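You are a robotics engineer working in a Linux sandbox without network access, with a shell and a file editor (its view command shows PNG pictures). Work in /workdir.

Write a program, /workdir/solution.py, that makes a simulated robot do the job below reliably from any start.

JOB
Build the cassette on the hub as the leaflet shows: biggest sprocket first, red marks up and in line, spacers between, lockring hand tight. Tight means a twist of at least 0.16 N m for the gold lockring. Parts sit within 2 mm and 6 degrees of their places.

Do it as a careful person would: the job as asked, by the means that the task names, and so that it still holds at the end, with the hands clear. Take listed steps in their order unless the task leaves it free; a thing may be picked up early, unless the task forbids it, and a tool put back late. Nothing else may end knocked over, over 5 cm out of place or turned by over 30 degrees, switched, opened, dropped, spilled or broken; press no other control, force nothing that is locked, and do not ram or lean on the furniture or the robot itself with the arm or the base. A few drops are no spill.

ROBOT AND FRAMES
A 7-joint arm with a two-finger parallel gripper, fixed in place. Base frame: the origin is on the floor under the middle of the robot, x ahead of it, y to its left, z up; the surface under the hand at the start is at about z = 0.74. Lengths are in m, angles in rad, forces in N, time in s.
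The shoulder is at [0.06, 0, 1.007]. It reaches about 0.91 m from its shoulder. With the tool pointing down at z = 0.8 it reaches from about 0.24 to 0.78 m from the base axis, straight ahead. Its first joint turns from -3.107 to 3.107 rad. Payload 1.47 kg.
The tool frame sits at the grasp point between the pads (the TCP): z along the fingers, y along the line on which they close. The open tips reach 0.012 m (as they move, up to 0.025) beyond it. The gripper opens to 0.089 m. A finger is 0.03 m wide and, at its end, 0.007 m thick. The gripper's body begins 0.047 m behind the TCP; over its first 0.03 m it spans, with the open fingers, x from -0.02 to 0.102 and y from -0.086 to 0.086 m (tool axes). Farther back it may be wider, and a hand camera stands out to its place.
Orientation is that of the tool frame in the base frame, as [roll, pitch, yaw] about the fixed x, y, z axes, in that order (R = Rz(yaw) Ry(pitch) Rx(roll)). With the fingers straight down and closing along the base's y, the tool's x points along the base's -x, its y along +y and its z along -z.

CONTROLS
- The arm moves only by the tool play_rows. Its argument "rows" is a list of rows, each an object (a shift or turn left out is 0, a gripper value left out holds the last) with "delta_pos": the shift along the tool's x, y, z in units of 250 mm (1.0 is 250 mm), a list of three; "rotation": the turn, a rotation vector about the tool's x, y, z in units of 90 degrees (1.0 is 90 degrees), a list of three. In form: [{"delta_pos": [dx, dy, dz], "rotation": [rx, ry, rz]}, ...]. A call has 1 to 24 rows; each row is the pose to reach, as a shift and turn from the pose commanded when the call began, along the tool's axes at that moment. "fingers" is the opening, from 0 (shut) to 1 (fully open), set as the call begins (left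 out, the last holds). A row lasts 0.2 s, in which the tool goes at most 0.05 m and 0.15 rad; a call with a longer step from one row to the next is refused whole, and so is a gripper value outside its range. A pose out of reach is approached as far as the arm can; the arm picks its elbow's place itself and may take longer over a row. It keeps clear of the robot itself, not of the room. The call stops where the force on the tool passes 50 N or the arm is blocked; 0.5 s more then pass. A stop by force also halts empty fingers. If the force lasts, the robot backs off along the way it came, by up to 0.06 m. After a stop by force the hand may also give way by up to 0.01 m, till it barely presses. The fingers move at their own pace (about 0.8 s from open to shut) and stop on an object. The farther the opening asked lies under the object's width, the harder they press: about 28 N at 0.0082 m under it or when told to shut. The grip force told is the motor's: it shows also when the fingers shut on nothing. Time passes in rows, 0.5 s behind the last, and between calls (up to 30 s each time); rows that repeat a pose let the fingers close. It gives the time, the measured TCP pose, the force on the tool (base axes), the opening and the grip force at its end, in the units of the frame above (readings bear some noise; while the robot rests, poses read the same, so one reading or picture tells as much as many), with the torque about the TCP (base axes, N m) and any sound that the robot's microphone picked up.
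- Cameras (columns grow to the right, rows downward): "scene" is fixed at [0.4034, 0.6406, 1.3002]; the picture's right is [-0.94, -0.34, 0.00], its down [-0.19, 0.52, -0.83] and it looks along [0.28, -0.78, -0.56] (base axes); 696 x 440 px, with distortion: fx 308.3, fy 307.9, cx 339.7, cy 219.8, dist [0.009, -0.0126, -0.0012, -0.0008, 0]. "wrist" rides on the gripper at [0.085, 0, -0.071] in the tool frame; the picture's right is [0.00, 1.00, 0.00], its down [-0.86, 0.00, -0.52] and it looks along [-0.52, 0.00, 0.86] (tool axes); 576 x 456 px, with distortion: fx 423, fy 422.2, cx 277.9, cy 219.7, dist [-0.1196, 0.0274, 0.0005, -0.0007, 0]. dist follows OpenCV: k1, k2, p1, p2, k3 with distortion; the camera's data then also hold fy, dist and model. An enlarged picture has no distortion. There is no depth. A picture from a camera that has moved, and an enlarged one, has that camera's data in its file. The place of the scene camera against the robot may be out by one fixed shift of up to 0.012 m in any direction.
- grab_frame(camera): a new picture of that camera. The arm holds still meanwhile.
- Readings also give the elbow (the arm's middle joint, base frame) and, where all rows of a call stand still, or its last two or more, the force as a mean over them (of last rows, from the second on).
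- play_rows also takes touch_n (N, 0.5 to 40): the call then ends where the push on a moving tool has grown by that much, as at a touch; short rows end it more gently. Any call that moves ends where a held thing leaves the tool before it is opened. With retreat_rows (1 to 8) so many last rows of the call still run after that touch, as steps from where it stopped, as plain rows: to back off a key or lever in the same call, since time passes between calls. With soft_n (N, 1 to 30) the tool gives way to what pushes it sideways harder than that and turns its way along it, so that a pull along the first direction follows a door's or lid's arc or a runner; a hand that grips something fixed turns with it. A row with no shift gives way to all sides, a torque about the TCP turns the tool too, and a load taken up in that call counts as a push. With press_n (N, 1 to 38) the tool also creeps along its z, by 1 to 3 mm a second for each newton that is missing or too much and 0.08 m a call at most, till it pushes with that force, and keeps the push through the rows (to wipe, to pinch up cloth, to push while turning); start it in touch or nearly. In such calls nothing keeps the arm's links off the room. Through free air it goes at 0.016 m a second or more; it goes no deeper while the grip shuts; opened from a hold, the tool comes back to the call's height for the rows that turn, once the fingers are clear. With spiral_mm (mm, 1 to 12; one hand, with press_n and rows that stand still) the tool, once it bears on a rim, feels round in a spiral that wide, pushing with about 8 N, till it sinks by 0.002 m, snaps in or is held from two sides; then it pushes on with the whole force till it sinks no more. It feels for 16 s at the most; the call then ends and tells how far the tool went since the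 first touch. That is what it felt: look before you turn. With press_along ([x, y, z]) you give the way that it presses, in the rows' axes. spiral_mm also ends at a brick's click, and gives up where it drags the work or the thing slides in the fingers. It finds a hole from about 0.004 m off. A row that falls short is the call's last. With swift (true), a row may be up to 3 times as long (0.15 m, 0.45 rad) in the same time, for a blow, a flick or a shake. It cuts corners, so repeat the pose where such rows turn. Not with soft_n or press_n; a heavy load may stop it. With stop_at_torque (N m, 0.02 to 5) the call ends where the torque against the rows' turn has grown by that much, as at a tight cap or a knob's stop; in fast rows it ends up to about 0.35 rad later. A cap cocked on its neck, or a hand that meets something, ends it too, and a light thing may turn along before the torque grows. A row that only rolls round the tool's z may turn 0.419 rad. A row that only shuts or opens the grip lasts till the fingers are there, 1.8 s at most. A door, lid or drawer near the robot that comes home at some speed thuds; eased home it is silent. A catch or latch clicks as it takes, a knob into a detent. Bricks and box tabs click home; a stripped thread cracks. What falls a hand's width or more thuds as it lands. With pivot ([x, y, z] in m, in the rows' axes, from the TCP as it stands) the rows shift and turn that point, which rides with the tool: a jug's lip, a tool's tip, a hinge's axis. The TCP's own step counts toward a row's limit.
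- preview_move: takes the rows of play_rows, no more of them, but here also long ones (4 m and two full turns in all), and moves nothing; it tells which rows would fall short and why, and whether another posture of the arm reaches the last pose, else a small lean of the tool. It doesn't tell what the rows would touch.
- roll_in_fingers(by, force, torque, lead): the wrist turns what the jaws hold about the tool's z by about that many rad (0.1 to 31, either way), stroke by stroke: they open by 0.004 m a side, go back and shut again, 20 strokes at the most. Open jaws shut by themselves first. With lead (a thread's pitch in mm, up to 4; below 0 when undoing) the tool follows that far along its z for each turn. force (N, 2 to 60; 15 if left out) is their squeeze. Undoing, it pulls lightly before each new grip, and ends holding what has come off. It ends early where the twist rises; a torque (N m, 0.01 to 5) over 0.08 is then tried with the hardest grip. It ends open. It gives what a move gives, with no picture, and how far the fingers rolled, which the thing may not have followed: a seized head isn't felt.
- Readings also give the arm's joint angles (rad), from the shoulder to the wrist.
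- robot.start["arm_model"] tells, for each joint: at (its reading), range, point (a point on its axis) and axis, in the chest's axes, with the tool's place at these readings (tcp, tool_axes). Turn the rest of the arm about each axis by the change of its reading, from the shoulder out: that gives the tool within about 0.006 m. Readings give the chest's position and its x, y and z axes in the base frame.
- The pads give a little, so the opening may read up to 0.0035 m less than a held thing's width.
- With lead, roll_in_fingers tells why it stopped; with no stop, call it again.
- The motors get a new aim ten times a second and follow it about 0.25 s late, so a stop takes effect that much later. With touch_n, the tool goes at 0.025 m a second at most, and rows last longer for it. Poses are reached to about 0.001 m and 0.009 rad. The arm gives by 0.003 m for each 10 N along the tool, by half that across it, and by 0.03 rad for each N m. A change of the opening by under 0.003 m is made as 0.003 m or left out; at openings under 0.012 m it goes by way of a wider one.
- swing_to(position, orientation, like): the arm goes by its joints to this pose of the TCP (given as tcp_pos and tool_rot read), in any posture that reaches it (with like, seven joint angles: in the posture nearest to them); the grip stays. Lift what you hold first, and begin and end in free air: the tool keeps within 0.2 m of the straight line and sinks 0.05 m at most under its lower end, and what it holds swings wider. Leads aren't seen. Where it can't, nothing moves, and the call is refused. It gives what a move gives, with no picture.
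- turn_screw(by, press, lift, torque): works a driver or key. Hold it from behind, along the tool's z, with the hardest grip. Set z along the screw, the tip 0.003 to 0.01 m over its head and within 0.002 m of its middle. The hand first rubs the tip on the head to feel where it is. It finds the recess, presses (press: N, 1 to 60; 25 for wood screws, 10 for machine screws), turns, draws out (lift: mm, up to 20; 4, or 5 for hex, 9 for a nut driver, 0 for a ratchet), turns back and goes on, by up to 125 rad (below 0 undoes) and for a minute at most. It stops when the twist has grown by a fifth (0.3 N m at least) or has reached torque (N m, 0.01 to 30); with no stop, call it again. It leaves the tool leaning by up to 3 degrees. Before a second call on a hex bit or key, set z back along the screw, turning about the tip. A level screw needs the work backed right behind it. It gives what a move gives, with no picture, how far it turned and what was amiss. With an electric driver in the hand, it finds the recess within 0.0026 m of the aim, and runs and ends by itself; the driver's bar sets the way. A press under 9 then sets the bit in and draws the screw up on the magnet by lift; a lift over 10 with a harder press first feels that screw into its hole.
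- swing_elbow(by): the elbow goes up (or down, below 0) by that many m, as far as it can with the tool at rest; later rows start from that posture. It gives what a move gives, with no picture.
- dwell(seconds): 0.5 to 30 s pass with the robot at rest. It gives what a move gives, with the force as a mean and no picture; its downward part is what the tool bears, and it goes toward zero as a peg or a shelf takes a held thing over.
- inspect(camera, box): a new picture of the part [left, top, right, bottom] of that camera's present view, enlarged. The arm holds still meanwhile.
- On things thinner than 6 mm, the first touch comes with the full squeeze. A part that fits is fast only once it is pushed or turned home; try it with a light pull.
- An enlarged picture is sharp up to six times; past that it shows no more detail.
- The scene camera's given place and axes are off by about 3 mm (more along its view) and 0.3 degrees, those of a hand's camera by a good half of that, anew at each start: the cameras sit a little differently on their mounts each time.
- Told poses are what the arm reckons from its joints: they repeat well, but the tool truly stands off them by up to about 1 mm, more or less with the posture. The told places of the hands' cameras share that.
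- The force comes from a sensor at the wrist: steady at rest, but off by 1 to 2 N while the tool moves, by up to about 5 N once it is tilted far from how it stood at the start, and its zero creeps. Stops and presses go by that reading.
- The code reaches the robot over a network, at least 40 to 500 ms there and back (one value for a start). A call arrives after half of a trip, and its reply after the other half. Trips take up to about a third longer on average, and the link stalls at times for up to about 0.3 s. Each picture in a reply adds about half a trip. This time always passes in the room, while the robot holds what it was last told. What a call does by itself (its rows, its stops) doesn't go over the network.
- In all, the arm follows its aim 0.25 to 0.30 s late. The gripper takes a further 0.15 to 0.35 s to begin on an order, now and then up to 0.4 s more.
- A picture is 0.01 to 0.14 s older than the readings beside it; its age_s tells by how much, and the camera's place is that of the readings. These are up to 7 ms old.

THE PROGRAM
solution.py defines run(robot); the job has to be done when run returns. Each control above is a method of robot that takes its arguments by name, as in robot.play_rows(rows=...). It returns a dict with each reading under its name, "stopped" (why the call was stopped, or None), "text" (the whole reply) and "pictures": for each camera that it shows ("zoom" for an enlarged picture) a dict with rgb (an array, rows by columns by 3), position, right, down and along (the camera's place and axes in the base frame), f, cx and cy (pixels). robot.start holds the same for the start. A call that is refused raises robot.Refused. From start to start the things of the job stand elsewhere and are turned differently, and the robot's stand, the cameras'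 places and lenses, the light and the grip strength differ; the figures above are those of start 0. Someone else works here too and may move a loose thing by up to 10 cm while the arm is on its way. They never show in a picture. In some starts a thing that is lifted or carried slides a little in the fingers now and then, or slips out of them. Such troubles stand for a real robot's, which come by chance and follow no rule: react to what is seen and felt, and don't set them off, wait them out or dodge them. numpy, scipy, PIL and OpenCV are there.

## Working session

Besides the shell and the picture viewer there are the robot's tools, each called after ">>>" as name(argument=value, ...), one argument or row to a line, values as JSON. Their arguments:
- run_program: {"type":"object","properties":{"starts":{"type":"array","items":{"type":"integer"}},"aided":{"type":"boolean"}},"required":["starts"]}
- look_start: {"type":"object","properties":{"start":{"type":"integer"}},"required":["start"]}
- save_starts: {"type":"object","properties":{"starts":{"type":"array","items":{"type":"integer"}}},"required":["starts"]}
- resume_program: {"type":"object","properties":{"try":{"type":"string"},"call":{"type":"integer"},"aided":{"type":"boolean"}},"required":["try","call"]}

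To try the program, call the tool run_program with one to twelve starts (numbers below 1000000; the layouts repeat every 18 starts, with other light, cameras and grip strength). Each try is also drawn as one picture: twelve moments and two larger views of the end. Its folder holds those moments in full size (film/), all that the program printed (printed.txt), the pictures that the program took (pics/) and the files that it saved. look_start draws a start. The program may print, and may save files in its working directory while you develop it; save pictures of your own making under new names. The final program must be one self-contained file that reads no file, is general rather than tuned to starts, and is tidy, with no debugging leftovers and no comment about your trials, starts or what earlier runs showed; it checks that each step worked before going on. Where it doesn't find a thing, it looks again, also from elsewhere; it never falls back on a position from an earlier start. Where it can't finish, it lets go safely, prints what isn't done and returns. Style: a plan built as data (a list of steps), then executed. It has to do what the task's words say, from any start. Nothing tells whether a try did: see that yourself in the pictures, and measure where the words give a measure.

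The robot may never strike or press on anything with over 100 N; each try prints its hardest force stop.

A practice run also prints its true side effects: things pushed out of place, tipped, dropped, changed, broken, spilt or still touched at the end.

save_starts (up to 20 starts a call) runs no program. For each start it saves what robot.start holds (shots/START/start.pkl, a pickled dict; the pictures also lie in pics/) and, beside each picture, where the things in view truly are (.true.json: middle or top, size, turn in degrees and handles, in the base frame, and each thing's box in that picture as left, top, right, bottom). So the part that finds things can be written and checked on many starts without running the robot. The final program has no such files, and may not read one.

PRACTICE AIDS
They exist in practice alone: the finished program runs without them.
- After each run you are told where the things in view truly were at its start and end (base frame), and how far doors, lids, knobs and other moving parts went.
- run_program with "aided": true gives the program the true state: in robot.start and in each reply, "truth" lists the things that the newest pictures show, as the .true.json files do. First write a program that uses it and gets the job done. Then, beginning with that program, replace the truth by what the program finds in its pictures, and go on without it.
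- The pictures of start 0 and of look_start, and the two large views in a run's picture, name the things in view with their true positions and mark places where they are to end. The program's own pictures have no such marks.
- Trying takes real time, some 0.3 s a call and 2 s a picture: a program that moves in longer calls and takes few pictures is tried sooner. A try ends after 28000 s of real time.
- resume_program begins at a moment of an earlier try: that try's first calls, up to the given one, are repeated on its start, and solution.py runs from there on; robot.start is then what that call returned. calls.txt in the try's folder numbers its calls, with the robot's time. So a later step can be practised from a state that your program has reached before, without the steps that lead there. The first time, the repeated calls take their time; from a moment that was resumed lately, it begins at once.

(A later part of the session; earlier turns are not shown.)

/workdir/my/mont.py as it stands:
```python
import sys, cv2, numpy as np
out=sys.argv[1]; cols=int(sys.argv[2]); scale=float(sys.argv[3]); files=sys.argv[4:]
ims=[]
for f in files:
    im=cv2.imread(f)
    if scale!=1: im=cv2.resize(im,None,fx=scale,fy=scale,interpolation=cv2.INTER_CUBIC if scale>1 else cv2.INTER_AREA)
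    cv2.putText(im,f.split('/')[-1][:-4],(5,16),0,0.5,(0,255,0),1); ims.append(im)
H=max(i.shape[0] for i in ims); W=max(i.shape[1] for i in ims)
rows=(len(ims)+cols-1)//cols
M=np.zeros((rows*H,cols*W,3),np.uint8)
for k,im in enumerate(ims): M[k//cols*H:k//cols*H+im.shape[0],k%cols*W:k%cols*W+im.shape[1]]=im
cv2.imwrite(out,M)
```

```bash
cd /workdir && sed -n '/===== put on the lockring/,$p' runs/076_start6011/log.txt | grep -v "mean force" | cut -c1-190 | head -120; ls runs/076_start6011/pics | tail -50 | tr '\n' ' '
```

```text
===== put on the lockring
  grip: cost 1.2 wrists -74 -92 lean 0 gap 8.9 hublean 0 slant 0.0
  above t 593.8 p [657.5 172.  821.8] err [ 0.11 -0.04 -0.05 -2.   -3.59  1.21] F [0.1, 0.0, -0.1] T [0.0, 0.01, 0.01] w 0.0507 g 0.1 q [ 0.58 -1.02]
   locate lockring [657.02 173.5  761.75] yaw 0.0 tilt [ 0.12 -0.06] share 0.88 True shift [-0.37  1.46  2.25] level 0.00
  grip: cost 3.0 wrists -74 -92 lean 0 gap 7.5 hublean -0 slant 0.0
  down 0.0 t 599.0 p [657.2 173.8 779.1] err [ 0.18  0.3   0.04 -2.   -1.59  1.21] F [-0.1, 0.1, 0.0] T [-0.02, -0.02, 0.01] w 0.0507 g 0.1 q [ 0.55 -1.  ]
  grip t 600.5 p [657.1 173.8 779.3] err [ 0.08  0.3   0.24 -2.   -3.59  1.21] F [-0.5, 0.1, 0.6] T [-0.03, -0.07, 0.01] w 0.0394 g 25.2 q [ 0.55 -1.  ]
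  weight 0.50 of 0.40
  awkward? strain 0.0 lean -0 roll 0 overhang 7.0
   note: ['heard: thud', 'stopped in row 6: the held thing left the tool; the commanded pose is now the measured one']
  SLIPPED t 604.4 p [672.1 220.1 915.5] err [0. 0. 0. 0. 0. 0.] F [-0.1, -0.3, 0.0] T [0.03, -0.02, 0.0] w 0.0281 g 0.0 q [ 0.66 -1.22]
TROUBLE it slipped out of the fingers
  looking at [612.01 217.61 771.  ] 614.0
   locate lockring [672.92 220.44 747.32] yaw -0.0 tilt [0.13 0.08] share 0.00 True shift [ 0.89  0.62 -0.68] level 0.85
   locate lockring [672.92 220.44 747.32] yaw -0.0 tilt [0.13 0.08] share 0.00 True shift [ 0.89  0.62 -0.68] level 0.85
   locate lockring [787.03 219.82 748.  ] yaw 0.0 tilt [0. 0.] share 0.00 True shift [0. 0. 0.] level 0.00
   locate lockring [729.82 319.72 748.09] yaw -0.0 tilt [-0.19 -0.26] share 0.00 True shift [0.29 0.31 0.09] level 0.00
   locate lockring [614.61 319.27 747.76] yaw -0.0 tilt [-0.16  0.  ] share 0.00 True shift [ 0.08 -0.14 -0.24] level 0.00
   locate lockring [556.94 219.51 748.07] yaw -0.0 tilt [0.07 0.05] share 0.00 True shift [-0.09 -0.3   0.07] level 0.00
   locate lockring [659.29  99.74 740.14] yaw -0.0 tilt [-0.06 -0.77] share 0.51 True shift [ 44.76 -20.48  -7.86] level 0.00
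  grip: cost 0.9 wrists 49 -92 lean 0 gap 20.9 hublean 0 slant 0.2
  above t 652.7 p [659.1  99.9 821.8] err [-0.19  0.16  0.17 -4.04  0.77  1.13] F [-0.2, -0.1, 0.5] T [0.03, -0.04, 0.01] w 0.0507 g 0.0 q [0.38 1.03]
   locate lockring [655.83 103.66 751.31] yaw -0.0 tilt [ 0.12 -0.31] share 0.41 True shift [-3.46  3.92 11.16] level 0.00
   locate lockring [655.87 103.64 751.37] yaw 0.0 tilt [ 0.11 -0.22] share 0.41 True shift [-3.42  3.89 11.23] level 0.51
  grip: cost 0.9 wrists 49 -92 lean 0 gap 20.9 hublean 0 slant 0.2
   note: ["stopped in row 16: the force on the tool changed by as much as was asked; the commanded pose now lies on the row's line, as far along as the tool got"]
  down 8.7 t 662.4 p [659.6 100.5 766. ] err [ 0.31  0.76  0.   -4.04  0.77  1.13] F [-0.1, -0.1, 1.1] T [0.02, -0.01, 0.01] w 0.0507 g 0.0 q [0.34 1.05]
TROUBLE the fingers met something above the lockring
  looking at [611.39 128.04 771.  ] 676.5
   locate lockring [656.43 103.68 752.49] yaw 0.0 tilt [-0.42  0.4 ] share 0.55 True shift [-2.86  3.93  4.49] level 0.85
  grip: cost 4.1 wrists 10 -2 lean 10 gap 8.2 hublean 10 slant 0.1
  above t 706.4 p [657.6 104.5 822.6] err [-0.    0.82  0.3   3.54 -3.47  0.63] F [0.1, -0.4, 0.3] T [0.05, 0.0, 0.03] w 0.0507 g 0.0 q [-0.05  0.19]
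   locate lockring [658.89 103.5  755.98] yaw -0.0 tilt [-0.08 -0.28] share 0.41 True shift [ 2.46 -0.17  3.49] level 0.00
   locate lockring [658.86 103.5  755.93] yaw -0.0 tilt [-0.02 -0.31] share 0.41 True shift [ 2.43 -0.17  3.44] level 0.51
  grip: cost 4.1 wrists 10 -2 lean 10 gap 8.2 hublean 10 slant 0.1
   note: ["stopped in row 13: the force on the tool changed by as much as was asked; the commanded pose now lies on the row's line, as far along as the tool got"]
  down 4.9 t 715.5 p [657.7 104.7 775.2] err [ 0.1   1.02  0.    5.51 -3.47  0.98] F [0.0, 0.2, 0.3] T [-0.02, -0.01, 0.01] w 0.0507 g 0.2 q [-0.05  0.19]
  grip t 716.9 p [658.1 106.1 776.8] err [ 0.5   2.42  1.6   3.54 -1.46  4.63] F [-0.5, 2.2, 3.0] T [0.15, 0.02, 0.0] w 0.0363 g 1.5 q [-0.04  0.19]
  LOST t 716.9 p [658.1 106.1 776.8] err [ 0.5   2.42  1.6   3.54 -1.46  4.63] F [-0.5, 2.2, 3.0] T [0.15, 0.02, 0.0] w 0.0363 g 1.5 q [-0.04  0.19]
TROUBLE the lockring isn't in the hand
  looking at [611.39 128.04 771.  ] 729.5
   locate lockring [657.21 105.49 752.1 ] yaw 0.0 tilt [-0.46  0.35] share 0.51 True shift [0.78 1.81 4.1 ] level 0.85
  grip: cost 10.8 wrists 60 -92 lean 0 gap 10.0 hublean -1 slant 0.0
  above t 761.8 p [657.  105.6 821. ] err [-0.21  0.11 -0.81  2.31 -2.75  1.66] F [0.2, -0.2, 0.5] T [0.02, 0.01, 0.01] w 0.0507 g 0.0 q [0.78 1.41]
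   locate lockring [659.19 103.18 755.25] yaw 0.0 tilt [-0.18  0.11] share 0.47 True shift [ 1.98 -2.3   3.14] level 0.00
   locate lockring [659.19 103.18 755.24] yaw 0.0 tilt [-0.16  0.09] share 0.45 True shift [ 1.98 -2.31  3.14] level 0.51
  grip: cost 10.8 wrists 60 -92 lean 0 gap 10.0 hublean -1 slant 0.0
  down -0.2 t 771.0 p [657.3 105.5 769.2] err [ 0.09  0.01 -0.21  2.31 -2.75  1.66] F [0.0, -0.2, 0.7] T [0.03, -0.01, 0.02] w 0.0507 g 0.1 q [0.73 1.44]
  grip t 772.5 p [657.4 105.5 769.5] err [ 0.19  0.01  0.09  2.31 -2.75  1.66] F [0.0, -0.3, 0.6] T [0.05, -0.02, 0.02] w 0.0394 g 24.9 q [0.73 1.44]
  weight 0.30 of 0.40
  awkward? strain 0.0 lean -1 roll -0 overhang 7.1
  sight t 782.2 p [690.9 283.6 917.1] err [ 0.09  0.28 -0.32  1.33 -2.6  -2.04] F [0.2, -0.2, 0.0] T [0.03, 0.01, 0.02] w 0.0394 g 25.0 q [ 1.1  -1.38]
   hub [665.7  326.27 859.36] yaw -134.9 tilt [0.04 0.01] share 0.87 moved [-0.27 -0.16 -0.17]
   locate lockring [689.64 286.18 901.33] yaw 169.8 tilt [-0.42  0.5 ] share 0.53 True shift [-1.44  2.69  1.6 ] level 0.34
  over t 787.0 p [666.7 323.2 904.5] err [-0.19 -0.39 -0.12 -4.96 -0.24 -3.06] F [0.2, -0.2, 0.3] T [0.03, 0.03, 0.01] w 0.0394 g 24.3 q [ 1.09 -1.29]
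   locate lockring [665.39 325.96 888.35] yaw 169.7 tilt [0.02 0.26] share 0.53 True shift [ 0.01 -0.03 -0.02] level 0.34
  hover t 791.5 p [666.8 323.6 892.5] err [-0.1  -0.02 -0.14 -5.09 -1.21 -3.06] F [0.2, -0.1, 0.3] T [0.02, 0.02, 0.01] w 0.0394 g 24.7 q [ 1.09 -1.28]
  off axis [-0.08 -0.1  17.35]
  insert 11.6 goal 14.5 seat 14.5 t 793.0 p [666.8 323.6 886.8] err [-0.1  -0.02  0.16 -5.09 -1.21 -3.06] F [0.1, -0.2, 0.3] T [0.03, 0.01, 0.01] w 0.0394 g 24.8 q [ 1.08 -1.28]
   hub [665.82 326.29 859.11] yaw -136.3 tilt [ 0.   -0.01] share 0.30 moved [ 0.12  0.02 -0.25]
   locate lockring [665.96 325.16 870.45] yaw -134.9 tilt [ 0.3  -0.21] share 0.36 True shift [ 0.26 -1.11 -3.41] level 0.34
TROUBLE the lockring isn't seated on the hub
  looking at [665.7  326.27 859.36] 812.9
   locate lockring [666.69 324.31 867.94] yaw 0.0 tilt [-0.2   0.47] share 0.44 True shift [ 0.99 -1.96  8.58] level 0.85
  grip: cost 1.1 wrists -92 -92 lean 0 gap 83.3 hublean 1 slant 0.0
  above t 831.8 p [666.7 324.5 913.1] err [ 0.01  0.19 -0.17  0.2  -0.35 -1.4 ] F [0.3, 0.1, 0.9] T [-0.02, 0.03, 0.01] w 0.0507 g 0.0 q [ 0.87 -1.35]
   locate lockring [665.45 326.17 870.59] yaw 0.0 tilt [ 0.26 -0.03] share 0.53 True shift [-1.24  1.86  2.65] level 0.00
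  grip: cost 0.8 wrists -92 -92 lean 0 gap 85.9 hublean -0 slant 0.1
  down 0.1 t 836.2 p [666.4 326.2 888. ] err [ 0.95  0.03  0.13 -0.8   1.38 -1.4 ] F [0.2, 0.0, 0.5] T [0.0, 0.03, 0.01] w 0.0507 g 0.1 q [ 0.86 -1.33]
  grip t 837.6 p [666.3 326.3 888.1] err [ 0.85  0.13  0.23 -0.8   1.38 -1.4 ] F [0.1, -0.4, 1.3] T [0.03, 0.04, 0.02] w 0.0394 g 24.9 q [ 0.86 -1.33]
  weight 0.20 of 0.40
  awkward? strain 0.0 lean -0 roll 0 overhang 6.9
  sight t 841.6 p [690.8 282.8 917.3] err [ 0.42  0.05 -0.08  0.59  4.47 -0.  ] F [0.1, 0.1, 0.2] T [-0.01, 0.0, 0.01] w 0.0394 g 25.1 q [ 0.84 -1.44]
   hub [666.16 326.44 859.31] yaw -134.8 tilt [0.03 0.01] share 0.87 moved [ 0.47  0.18 -0.06]
   locate lockring [691.32 282.8  898.67] yaw -0.1 tilt [-0.09  0.41] share 0.53 True shift [ 1.18  0.09 -1.02] level 0.34
  over t 846.8 p [666.  325.9 907.1] err [ 0.15 -0.45 -0.24  3.49  0.31 -0.04] F [0.0, 0.1, 0.4] T [-0.02, 0.0, 0.01] w 0.0394 g 24.5 q [ 0.91 -1.33]
   locate lockring [665.85 326.35 888.64] yaw -0.2 tilt [ 0.16 -0.36] share 0.54 True shift [-0.05  0.18  0.21] level 0.34
  hover t 850.6 p [665.6 326.6 894.9] err [-0.27  0.39 -0.23  5.63  1.77 -0.04] F [-0.1, -0.3, 0.2] T [0.05, -0.02, 0.01] w 0.0394 g 25.3 q [ 0.9  -1.33]
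  off axis [-0.3   0.49 17.27]
  insert 11.3 goal 14.5 seat 14.5 t 852.1 p [666.6 326.1 888.9] err [ 0.73 -0.11 -0.23  5.63  1.77 -0.04] F [-0.1, 0.1, 0.5] T [0.0, -0.02, 0.01] w 0.0394 g 24.8 q [ 0.9  -1.33]
   hub [665.81 326.31 859.19] yaw -134.4 tilt [0.01 0.  ] share 0.30 moved [-0.35 -0.13 -0.12]
   locate lockring [666.71 325.88 870.47] yaw -134.8 tilt [0.16 0.01] share 0.38 True shift [ 0.54 -0.56 -3.33] level 0.34
TROUBLE the lockring isn't seated on the hub
  looking at [666.16 326.44 859.31] 872.1
   locate lockring [667.25 325.37 868.89] yaw -0.0 tilt [0.25 0.19] share 0.43 True shift [ 1.09 -1.07  9.58] level 0.85
===== screw the lockring tight
  stroke 0.0 2.2999999999999994
   locate lockring [665.05 325.83 870.  ] yaw -0.0 tilt [0.13 0.06] share 0.58 True shift [-1.11 -0.61 -3.81] level 0.00
  ring at 10.69
   not arrived [ 1.05 -1.04  3.35 -1.5   0.54 -0.  ] stopped in row 1: the force on the tool passed its limit at 50 N (the readings are from after the stop); the commanded pose is now the me
  regrip t 894.2 p [667.2 325.4 893.1] err [0. 0. 0. 0. 0. 0.] F [0.2, 0.0, 0.7] T [0.0, 0.0, 0.01] w 0.0285 g 16.9 q [ 0.98 -2.01]
TROUBLE the fingers aren't on the lockring
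   note: ['stops so far: 1, the hardest at 50 N']
  stroke 0.0 2.2999999999999994
   locate lockring [665.82 326.44 869.95] yaw -0.0 tilt [0.16 0.05] share 0.56 True shift [-0.34 -0.01 -0.04] level 0.00
  ring at 10.65
   note: ['stops so far: 1, the hardest at 50 N']
   note: ['stops so far: 1, the hardest at 50 N']
   note: ['stops so far: 1, the hardest at 50 N']
  regrip t 907.9 p [666.5 326.9 891.9] err [ 0.35  0.46  2.2  -2.86 -3.22 -0.01] F [0.1, 0.4, 4.9] T [-0.09, 0.02, 0.0] w 0.0335 g 18.8 q [ 0.96 -2.01]
TROUBLE the fingers aren't on the lockring
   note: ['stops so far: 1, the hardest at 50 N']
   note: ['stops so far: 1, the hardest at 50 N']
  stroke 0.0 2.2999999999999994
   locate lockring [664.83 325.11 869.91] yaw -0.0 tilt [0.12 0.06] share 0.58 True shift [-1.34 -1.33 -0.05] level 0.00
  ring at 10.60
   note: ['stops so far: 1, the hardest at 50 N']
  regrip t 919.1 p [666.4 327.1 892.1] err [ 0.25  0.66  2.44 -0.12 -2.08 -0.  ] F [-0.2, 0.2, 4.4] T [0.02, 0.01, 0.01] w 0.0285 g 0.9 q [ 0.95 -2.01]
TROUBLE the fingers aren't on the lockring
   note: ['stops so far: 1, the hardest at 50 N']
   note: ['stops so far: 1, the hardest at 50 N']
  stroke 0.0 2.2999999999999994
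   locate lockring [665.68 327.69 869.88] yaw -0.0 tilt [0.14 0.05] share 0.57 True shift [-0.48  1.24 -0.02] level 0.00
  ring at 10.58
   note: ['stops so far: 1, the hardest at 50 N']
  regrip t 930.5 p [666.2 326.7 892.2] err [ 0.05  0.26  2.57 -0.13 -2.08 -1.  ] F [0.3, 0.5, 4.6] T [-0.03, 0.03, 0.0] w 0.0285 g 0.0 q [ 0.98 -2.  ]
TROUBLE the fingers aren't on the lockring
   note: ['stops so far: 1, the hardest at 50 N']
   note: ['stops so far: 1, the hardest at 50 N']
  stroke 0.0 2.2999999999999994
448_zoom.json 448_zoom.png 449_zoom.json 449_zoom.png 451_zoom.json 451_zoom.png 458_zoom.json 458_zoom.png 465_wrist.json 465_wrist.png 467_wrist.json 467_wrist.png 471_zoom.json 471_zoom.png 478_zoom.json 478_zoom.png 479_zoom.json 479_zoom.png 481_zoom.json 481_zoom.png 487_zoom.json 487_zoom.png 494_wrist.json 494_wrist.png 496_wrist.json 496_wrist.png 501_zoom.json 501_zoom.png 509_zoom.json 509_zoom.png 519_zoom.json 519_zoom.png 527_zoom.json 527_zoom.png 536_zoom.json 536_zoom.png 551_zoom.json 551_zoom.png 561_zoom.json 561_zoom.png 569_zoom.json 569_zoom.png 577_zoom.json 577_zoom.png 585_zoom.json 585_zoom.png 593_zoom.json 593_zoom.png 602_zoom.json 602_zoom.png 
```

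```bash
cd /workdir && my/sm.sh 076_start6009 | tail -5; my/sm.sh 076_start6005 076_start6008 | grep "screw\|##"
```

```text
spacer 8: w-47/4 L10 wt0.50 d-0.0,0.1 g2.9 > 2.8 lies [-0.33 -0.04 -1.82]
11T: w8/-21 L10 wt0.00 d-0.3,0.3 g1.7 > 1.8 S1.91/0.66 lies [0.87 1.93 1.05] !the 11-tooth sprocket isn't seated on the hub! TILT3 w-37/-37 L10 wt0.00 d-0.3,0.2 g1.8 > 1.7 S1.84/0.72 lies [0.83 1.77 1.04] !the 11-tooth sprocket isn't seated on the hub! w-38/-37 L10 wt0.40 d-0.1,0.0 !the 11-tooth sprocket sits too deep in the fingers! !the 11-tooth sprocket has to be gripped afresh! w15/-21 L10 wt0.20 d-0.3,0.3 g1.1 > 1.4 S-0.37/0.88
lockring: w4/4 L10 wt0.20 g14.5 > 14.8 HUB0.33 lies [ 0.07 -0.04 13.84]
screw the:stroke 10.0 1.19999999 13.5 13.1 12.7 12.5 12.0 11.6 11.0 10.8 10.2 10.2 9.5 9.3 9.0 8.6 7.9 7.9 NA (37.50:-0.20) (37.60:0.30) held0.26
take the :
## 076_start6005
screw the:stroke 27.0 0.79999999 13.6 13.7 13.4 13.1 12.8 12.5 12.1 11.8 11.7 11.3 11.2 10.7 10.6 10.2 10.2 9.6 9.3 9.2 9.0 8.7 8.2 8.0 7.7 7.5 NA (37.67:-0.11) (37.87:0.14) (37.97:0.11) NA (38.17:0.22) !the fingers aren't on the lockring! NAstroke 27.0 0.79999999 7.6 (0.10:0.30) held0.29
## 076_start6008
screw the:stroke 27.0 0.79999999 13.9 (1.60:-0.24) 13.7 (3.20:-0.14) 13.6 (4.80:-0.13) 13.2 (6.40:-0.20) 13.2 (8.00:-0.17) 12.8 (9.60:-0.14) 12.2 (11.20:-0.12) 12.1 (12.80:-0.12) 12.0 (14.40:-0.18) 11.7 (16.00:-0.15) 11.4 (17.60:-0.18) 11.0 (19.20:-0.25) 10.9 (20.80:-0.16) 10.4 (22.40:-0.19) 10.1 (24.00:-0.18) 10.0 (25.60:-0.17) 9.9 (27.20:-0.18) 9.4 (28.80:-0.28) 9.6 (30.40:-0.16) 8.9 (32.00:-0.19) 8.6 !it slipped out of the fingers!stroke 27.0 0.79999999 8.5 (1.60:-0.25) 8.3 (3.20:-0.21) 8.0 NA (4.19:-0.40) (4.39:0.17) (4.79:-0.21) !the fingers aren't on the lockring! NAstroke 27.0 0.79999999 7.8 (0.10:0.29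) held0.32
```

```bash
cd /workdir && ls runs/076_start6011/pics/*.png | awk -F/ '{print $4}' | awk -F_ '$1>375 && $1<460' | tr '\n' ' '; cd runs/076_start6011/pics; python3 /workdir/my/mont.py /workdir/my/m.png 4 0.6 $(ls *.png | awk -F_ '$1>385 && $1<460')
```

```text
380_zoom.png 381_zoom.png 383_zoom.png 390_zoom.png 393_zoom.png 403_wrist.png 405_wrist.png 410_zoom.png 419_wrist.png 421_wrist.png 426_zoom.png 434_wrist.png 436_wrist.png 441_zoom.png 448_zoom.png 449_zoom.png 451_zoom.png 458_zoom.png 
```

View /workdir/my/m.png

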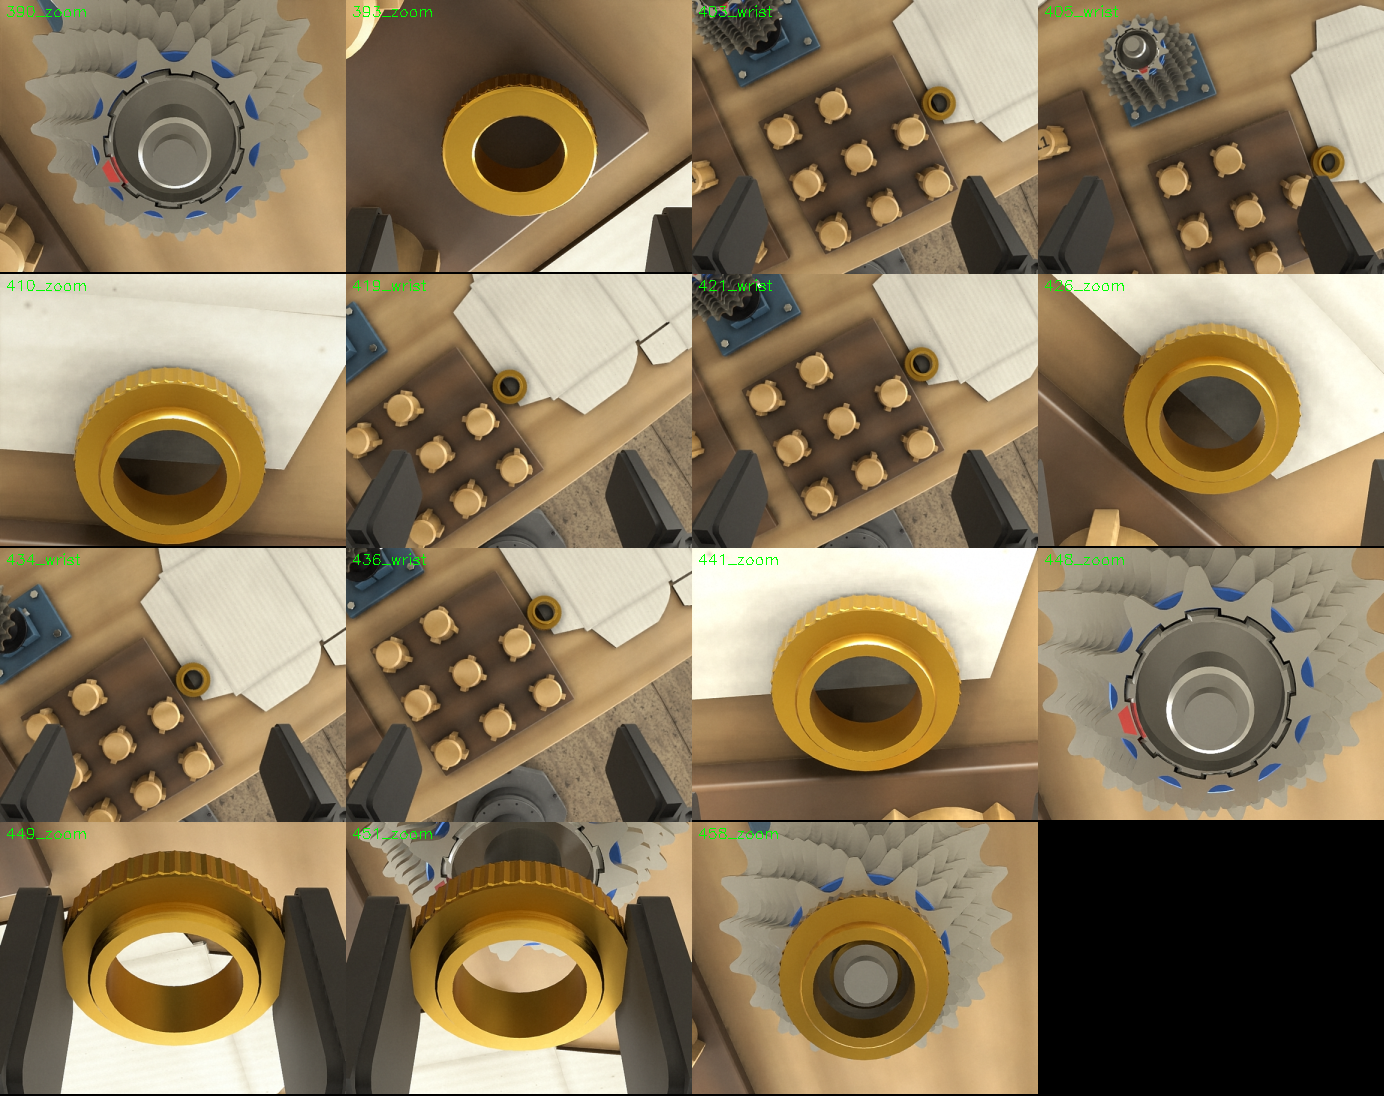

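```bash
cd /workdir/my && sed -n 1,238p src/c_vision.py; sed -n 316,360p src/c_vision.py; sed -n 1,52p src/a_geometry.py; cat t_lr.py
```

```text
# ---------------------------------------------------------------- seeing

def sample(image, pixels):
    """Bilinear values of an image at an array of (column, row) places of shape (m, n, 2)."""
    pixels = pixels.astype(np.float32)
    return cv2.remap(image, pixels[..., 0], pixels[..., 1], cv2.INTER_LINEAR, borderMode=cv2.BORDER_REPLICATE)


def edge_directions(image):
    """Doubled-angle edge directions: of about unit length on edges and zero elsewhere."""
    gx, gy = (cv2.Sobel(image, cv2.CV_32F, *order) / 8 for order in ((1, 0), (0, 1)))
    weight = 1 / ((gx * gx + gy * gy).sum(axis=2) + 25)
    return np.dstack([(gx * gx - gy * gy).sum(axis=2) * weight, 2 * (gx * gy).sum(axis=2) * weight])


class View:
    """A hand-camera picture, placed in the base frame through the calibrated mount."""

    def __init__(self, picture, mount, balance=1.0):
        self.rgb, self.balance = picture["rgb"], balance
        axes = np.array([picture["right"], picture["down"], picture["along"]], float).T
        told = Pose(picture["position"], Rotation.from_matrix(axes).as_matrix())
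        self.tool = told @ NOMINAL_MOUNT.inverse()
        self.camera = self.tool @ mount
        self.focal = np.array([picture["f"], picture.get("fy", picture["f"])], float)
        self.centre = np.array([picture["cx"], picture["cy"]], float)
        self.dist = np.array(picture.get("dist", np.zeros(5)), float)
        self.size = np.array(self.rgb.shape[1::-1])
        self._smooth, self._directions = {}, {}

    def project(self, points):
        local = (points - self.camera.p) @ self.camera.R
        xy = local[..., :2] / np.maximum(local[..., 2:], 1e-3)
        k1, k2, p1, p2, k3 = self.dist
        x, y = xy[..., 0], xy[..., 1]
        r2 = np.minimum(x * x + y * y, 1.5)
        gain = 1 + r2 * (k1 + r2 * (k2 + r2 * k3))
        xy = np.stack([x * gain + 2 * p1 * x * y + p2 * (r2 + 2 * x * x),
                       y * gain + 2 * p2 * x * y + p1 * (r2 + 2 * y * y)], axis=-1)
        return xy * self.focal + self.centre

    def contains(self, pixels, margin=2):
        return ((pixels >= margin) & (pixels <= self.size - 1 - margin)).all(axis=-1)

    def in_line(self, point, other):
        """Whether two points show at about the same place."""
        return np.linalg.norm(self.project(point) - self.project(other)) < 10 * MM * self.pixels_per_metre(point)

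    def pixels_per_metre(self, point):
        return self.focal[0] / max((point - self.camera.p) @ self.camera.R[:, 2], 0.02)

    def middle_at(self, z):
        """Where the camera's axis meets the level plane at height z."""
        along = self.camera.R[:, 2]
        return self.camera.p + along * (z - self.camera.p[2]) / along[2]

    def smooth(self, sigma):
        """The picture blurred, on a scale that evens out contrast between dark and bright."""
        sigma = round(sigma, 1)
        if sigma not in self._smooth:
            self._smooth[sigma] = cv2.GaussianBlur(np.sqrt(self.rgb.astype(np.float32) + 20) * 20, (0, 0), sigma)
        return self._smooth[sigma]

    def agreement(self, outline, pose, blur=0.35 * MM):
        """How well the picture's edges run along an outline: up to 1."""
        sigma = max(round(2 * blur * self.pixels_per_metre(pose.p)) / 2, 1.0)
        if sigma not in self._directions:
            self._directions[sigma] = edge_directions(self.smooth(sigma) * sigma)
        _, pixels, normals = outline.in_view(self, pose)
        if len(pixels) < 20:
            return 0.0
        doubled = np.c_[normals[:, 0] ** 2 - normals[:, 1] ** 2, 2 * normals[:, 0] * normals[:, 1]]
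        return float((sample(self._directions[sigma], pixels[None])[0] * doubled).sum(axis=1).mean())

    def colours(self, points):
        """Shares of red, green and blue at base-frame points, as three rows."""
        rgb = (sample(self.rgb, self.project(points)[None])[0] + 5.0) * self.balance
        return (rgb / rgb.sum(axis=1, keepdims=True)).T

    def redness(self, points):
        red, green, blue = self.colours(points)
        return red - 2 * green + blue


@lru_cache(maxsize=16)
def template_spectra(outline, yaw, size):
    """For each level of a turned outline, its height and the spectrum that correlates an edge map with it."""
    points = outline.points @ turn_z(yaw).T
    votes = -np.exp(2j * (np.arctan2(outline.tangents[:, 1], outline.tangents[:, 0]) + yaw)) / len(points)
    cells, levels = np.round(points[:, :2] / CELL).astype(int), np.round(points[:, 2] / (3 * MM))
    layers = []
    for level in np.unique(levels):
        on, kernel = levels == level, np.zeros((size, size), np.complex64)
        np.add.at(kernel, (cells[on, 1], cells[on, 0]), votes[on])
        layers.append((points[on, 2].mean(), fft2(kernel).conj()))
    return layers


class EdgeMap:
    """A view's edges as they would lie on planes parallel to a frame's xy plane, for template search."""

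    def __init__(self, view, frame, half_span):
        self.view, self.frame = view, frame
        size = next_fast_len(int(2 * half_span / CELL), real=True)
        self.steps = (np.arange(size) - size / 2) * CELL
        self._spectra = {}

    def spectrum(self, rise):
        key = round(rise / MM)
        if key not in self._spectra:
            x, y = np.meshgrid(self.steps, self.steps)
            pixels = self.view.project(self.frame.apply(np.dstack([x, y, np.full_like(x, rise)])))
            blur = max(0.5 * CELL * self.view.pixels_per_metre(self.frame.raised(rise).p), 0.5)
            flat = cv2.GaussianBlur(sample(self.view.smooth(blur), pixels), (0, 0), 0.7)
            field = edge_directions(flat) * self.view.contains(pixels)[..., None]
            self._spectra[key] = fft2(field[..., 0] + 1j * field[..., 1])
        return self._spectra[key]

    def match(self, outline, rise, yaw):
        """For each cell, how well the outline fits with its origin there."""
        layers = template_spectra(outline, yaw, len(self.steps))
        return ifft2(sum(self.spectrum(rise + height) * spectrum for height, spectrum in layers)).real

    def detect(self, part, rise=0.0, lenience=0.0, most=24):
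        """(score, pose) of all that looks like the part with its top this far over the frame's plane."""
        yaws = np.arange(8) * np.pi / 4 / part.teeth if part.teeth else [0.0]
        scores = np.array([self.match(part.template, rise, yaw) for yaw in yaws])
        best, found = scores.max(axis=0), []
        for _ in range(most):
            row, column = np.unravel_index(best.argmax(), best.shape)
            if best[row, column] < part.least_score - lenience:
                break
            pose = self.frame @ Pose([*self.steps[[column, row]], rise], turn_z(yaws[scores[:, row, column].argmax()]))
            if has_colour_of(part, self.view, pose):
                found.append((float(best[row, column]), pose))
            cv2.circle(best, (int(column), int(row)), 12, 0.0, -1)
        return found


def has_colour_of(part, view, pose):
    """Spacers are blue, the lockring is golden and the hub stands on a blue plate."""
    if part is SPACER:
        red, _, blue = view.colours(pose.apply(ring_points(np.mean(SPACER_RADII))))
        return np.median(blue - red) > 0.05
    if part is LOCKRING:
        return np.median(view.redness(pose.apply(ring_points(np.mean(LOCKRING_RADII))))) < -0.055
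    if part is HUB:
        red, _, blue = view.colours(pose.at_height(BENCH_HEIGHT + 5 * MM).apply(ring_points(35 * MM)))
        return np.mean(blue - red > 0.04) > 0.3
    return True


def turned_to_mark(part, view, pose):
    """The pose spun so that x points to the red mark, else to the widest spline; and whether the mark shows."""
    if part is HUB:
        turns = np.radians(np.arange(0, 360, 4))
        mark = np.c_[np.full(6, 16.2), np.zeros(6), np.linspace(-30, -8, 6)] * MM
    elif part.teeth:
        turns = np.arange(part.teeth) * 2 * np.pi / part.teeth
        mark = np.c_[np.linspace(17.2, min(20.5, part.width / MM / 2 - 4.6), 6), np.zeros((6, 2))] * MM
    else:
        return pose, True
    red = np.array([view.redness(pose.spun(turn).apply(mark)).mean() for turn in turns])
    if part is HUB:
        red *= [pose.spun(turn).R[:, 0] @ (view.camera.p - pose.p) > 16 * MM for turn in turns]
        red = (np.roll(red, 2) + np.roll(red, 1) + red + np.roll(red, -1) + np.roll(red, -2)) / 5
    if red.max() - np.median(red) > 0.08:
        return pose.spun(turns[red.argmax()]), True
    return max((pose.spun(turn) for turn in turns), key=lambda spun: view.agreement(part.outline, spun)), False


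def nearest_edges(view, pixels, normals, reach):
    """For each pixel, the signed distance along its normal to the best edge, and that edge's strength."""
    step = max(0.5, reach / 12)
    offsets = np.arange(-np.ceil(reach / step) - 2, np.ceil(reach / step) + 3) * step
    profile = sample(view.smooth(max(0.8, reach / 5)), pixels[:, None] + offsets[:, None] * normals[:, None])
    slope = np.linalg.norm(profile[:, 2:] - profile[:, :-2], axis=2) / (2 * step) * max(1.0, reach / 4)
    before, middle, after = slope[:, :-2], slope[:, 1:-1], slope[:, 2:]
    offsets = offsets[2:-2]
    merit = np.sqrt(middle) * np.exp(-(offsets / reach) ** 2) * ((middle >= before) & (middle >= after))
    at = np.arange(len(pixels)), merit.argmax(axis=1)
    bend = np.minimum(before[at] - 2 * middle[at] + after[at], -1e-6)
    distance = offsets[at[1]] + step * np.clip((before[at] - after[at]) / (2 * bend), -0.5, 0.5)
    return distance, np.where(merit[at] > 0, middle[at], 0.0)


def fit_outline(views, outline, start, leeway, reaches=(1.0, 0.7, 0.5, 0.35, 0.25, 0.25), prior=None):
    """Pull a pose onto the pictures' edges; returns it with the share of its outline that matches.

    leeway is the expected spread about the prior (three shifts, three turns); reaches are in mm.
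    """
    pose, prior, share = start, prior or start, 0.0
    stiffness = np.diag(1 / np.asarray(leeway, float) ** 2)
    for reach in reaches:
        matches = []
        for view in views:
            points, pixels, normals = outline.in_view(view, pose)
            if len(points) < 20:
                return pose, 0.0
            scale = view.pixels_per_metre(pose.p)
            window = max(reach * MM * scale, 1.5)
            distance, strength = nearest_edges(view, pixels, normals, window)
            matches.append((view, points, pixels + distance[:, None] * normals, normals,
                            np.clip((strength - 1.5) / 2.5, 0, 1), window, scale))
        for _ in range(4):
            hessian, gradient, shares = stiffness.copy(), stiffness @ prior.offset_from(pose), []
            for view, points, edges, normals, trust, window, scale in matches:
                world = pose.apply(points)
                pixels = view.project(world)
                error = ((edges - pixels) * normals).sum(axis=1)
                by_shift = np.stack([((view.project(world + 1e-5 * axis) - pixels) * normals).sum(axis=1) / 1e-5
                                     for axis in np.eye(3)], axis=1)
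                jacobian = np.c_[by_shift, np.cross(world - pose.p, by_shift)]
                weight = trust / (1 + (error / (0.3 * window)) ** 2) ** 2 / window ** 2
                hessian += jacobian.T @ (jacobian * weight[:, None])
                gradient += jacobian.T @ (error * weight)
                shares.append(np.mean(trust * (abs(error) < max(0.13 * MM * scale, 0.7))))
            pose, share = pose.nudged(np.linalg.solve(hessian, gradient)), float(np.mean(shares))
    return pose, share


def measure(views, part, guess, tilt_leeway=0.002, shifts=((0, 0, 0),)):
    """The best fit of a part near a guess, started at each of the shifts (mm), and its matching share."""
    spin = 0.05 if part.teeth or part is HUB else 1e-4
    leeway = [3 * MM] * 3 + [tilt_leeway] * 2 + [spin]
    fits = [fit_outline(views, part.outline, Pose(guess.p + np.array(shift) * MM, guess.R), leeway,
                        reaches=reaches, prior=guess)
            for shift in shifts for reaches in ((0.7, 0.5, 0.35, 0.25, 0.25), (2, 1.5, 1, 0.7, 0.5, 0.35, 0.25, 0.25))]
    return max(fits, key=lambda fit: fit[1])


def along_sight(view, point, distances):
    """Shifts (mm) along the line of sight to a point: where one picture leaves the most doubt."""
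    return [distance * unit(point - view.camera.p) for distance in distances]


def lies_right(part, place, hub, seat):
    """Whether a part at this place is on the hub as it should be. It may hang a little: the next part takes it down."""
    if part.teeth:
        highest = np.clip(-1 * MM, seat + 1.3 * MM, seat + 4.5 * MM)
    else:
        highest = 0.3 * MM if part is SPACER else seat + 2 * MM
    in_line = not part.teeth or abs(wrap(place.yaw - hub.yaw)) < np.radians(5)
    centred = level_distance(place.p, hub.p) < (1 if part is SPROCKETS[-1] else 2) * MM
    return in_line and centred and seat - 8 * MM < place.p[2] - hub.p[2] < highest


def spacer_shows(view, hub, seat):
    """Whether a blue ring lies round the hub on the camera's side, anywhere from its seat upward."""
    ring = ring_points(np.mean(SPACER_RADII))
    near = ring[unit(ring)[:, :2] @ unit((view.camera.p - hub.p)[:2]) > 0.5]
    colours = [view.colours(near + hub.raised(height).p) for height in np.arange(seat, 0.0, 1 * MM)]
    log('   blue', np.array([np.mean(blue - red > 0.05) for red, _, blue in colours])[::3])  # DBG
    return any(np.mean(blue - red > 0.05) > 0.6 for red, _, blue in colours)


def rim_is_covered(view, hub):
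    """Whether something blue lies across the hub's rim."""
    red, _, blue = view.colours(hub.apply(ring_points(15 * MM, count=72)))
    log('   rim blue %.2f' % np.mean(blue - red > 0.12))  # DBG
    return np.mean(blue - red > 0.12) > 0.08


def colour_balance(picture):
    """Gains for red, green and blue that take out the colour cast, judged by the fully open fingers."""
    view = View(picture, NOMINAL_MOUNT)
    pads = np.array(list(product(range(-10, 11, 2), (-44.4, 44.4), range(-14, 5, 2)))) * MM
    return FINGER_COLOUR / np.median(view.colours(view.tool.apply(pads)), axis=1)


def calibrate_mount(pictures):
    """The camera's true mount, from where the fully open fingers show."""
    views = [View(picture, NOMINAL_MOUNT) for picture in pictures]
    for view in views:
        view.camera = NOMINAL_MOUNT
    fits = [fit_outline(views, finger_outline(), Pose(depth * MM * NOMINAL_MOUNT.R[:, 2]), [3 * MM] * 3 + [0.003] * 3,
                        reaches=(3, 2, 1.2, 0.8, 0.5, 0.4, 0.4), prior=Pose()) for depth in (-6, -3, 0, 3, 6)]
    fingers, _ = max(fits, key=lambda fit: fit[1])
    return fingers.inverse() @ NOMINAL_MOUNT
"""Builds the cassette on the hub: sprockets from big to small, spacers between, then the lockring."""
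from collections import Counter
from dataclasses import dataclass
from functools import lru_cache
from itertools import combinations, product

import cv2
import numpy as np
from scipy.fft import fft2, ifft2, next_fast_len
from scipy.spatial.transform import Rotation

MM = 0.001
UP = np.array([0.0, 0.0, 1.0])

# the robot
SHOULDER = np.array([0.06, 0.0, 1.007])
SHORTEST_STRETCH, LONGEST_STRETCH = 0.14, 0.63
WRIST_LIMIT = 2.6
TRAVEL_HEIGHT = 0.912
ARM_GIVE = 0.3 * MM                         # per newton
LEANS = np.radians([0, 10, 16, 22, 27])
STEEP_LEANS = np.radians([38, 49])          # to get at a part that has fallen
CAMERA_PLACE = np.array([0.0849, 0.0002, -0.0707])
CAMERA_AXES = np.array([[0.0, 1.0, 0.0], [-0.856, 0.0, -0.517], [-0.517, 0.0, 0.856]])
FINGER_COLOUR = np.array([0.368, 0.336, 0.296])     # shares of red, green and blue in average light
PAST_THE_LOAD = np.array([-0.27, 0.0, 1.0])     # a line of sight, in the tool's axes, that no held part blocks
CELL = 1.0 * MM                             # of the maps in which parts are searched for

# the bench and the parts
BENCH_HEIGHT = 0.739
BOARD_HEIGHT = 0.748
CHAIN_PITCH = 12.7 * MM
SPACER_RADII = (17.5 * MM, 20.9 * MM)
SPACER_THICKNESS = 2.36 * MM
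LOCKRING_RADII = (11.7 * MM, 20.0 * MM)
FLANGE_RADIUS = 29 * MM
FLANGE_DEPTH = 35.2 * MM
THREAD_LEAD = 1.06 * MM / (2 * np.pi)       # per radian
THREAD_START = 14.5 * MM                    # the lockring's top over the hub's rim where its thread catches
THREAD_END = 8.0 * MM                       # and where it is home
TURNING_BITE = 4.6 * MM                     # how far the finger tips reach below its top while they turn it
SNUG, HAND_TIGHT = 0.16, 0.24               # N m

# the way of working
FULL_SQUEEZE = 12 * MM                      # how far under a part's width the jaws are told to close
GENTLE_SQUEEZE = 4 * MM                     # more would pop a part out that only the very tips hold
BORE_OPENING, BORE_BITE = 20 * MM, 5.5 * MM         # of fingers that are spread in a part's bore
ATTEMPTS, PATIENCE = 12, 700.0              # how often, and for how many seconds, a step is tried
WIGGLES = [(5, 0.4 * MM, 0.026), (5, 0.8 * MM, 0.04), (7, 0.9 * MM, 0.04), (8, 1.4 * MM, 0.05)]     # push, sway, turn


class Setback(Exception):
__name__='x'
exec(open('/workdir/my/t_far.py').read())
def load(f):
    d=json.load(open(f[:-4]+'.json')); d['rgb']=np.array(Image.open(f).convert('RGB')); return d
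def cal(run):
    P=[load(f) for f in sorted(glob.glob(f'/workdir/runs/{run}/pics/*_wrist.png'))[1:4]]
    return calibrate_mount(P), colour_balance(P[0])
```

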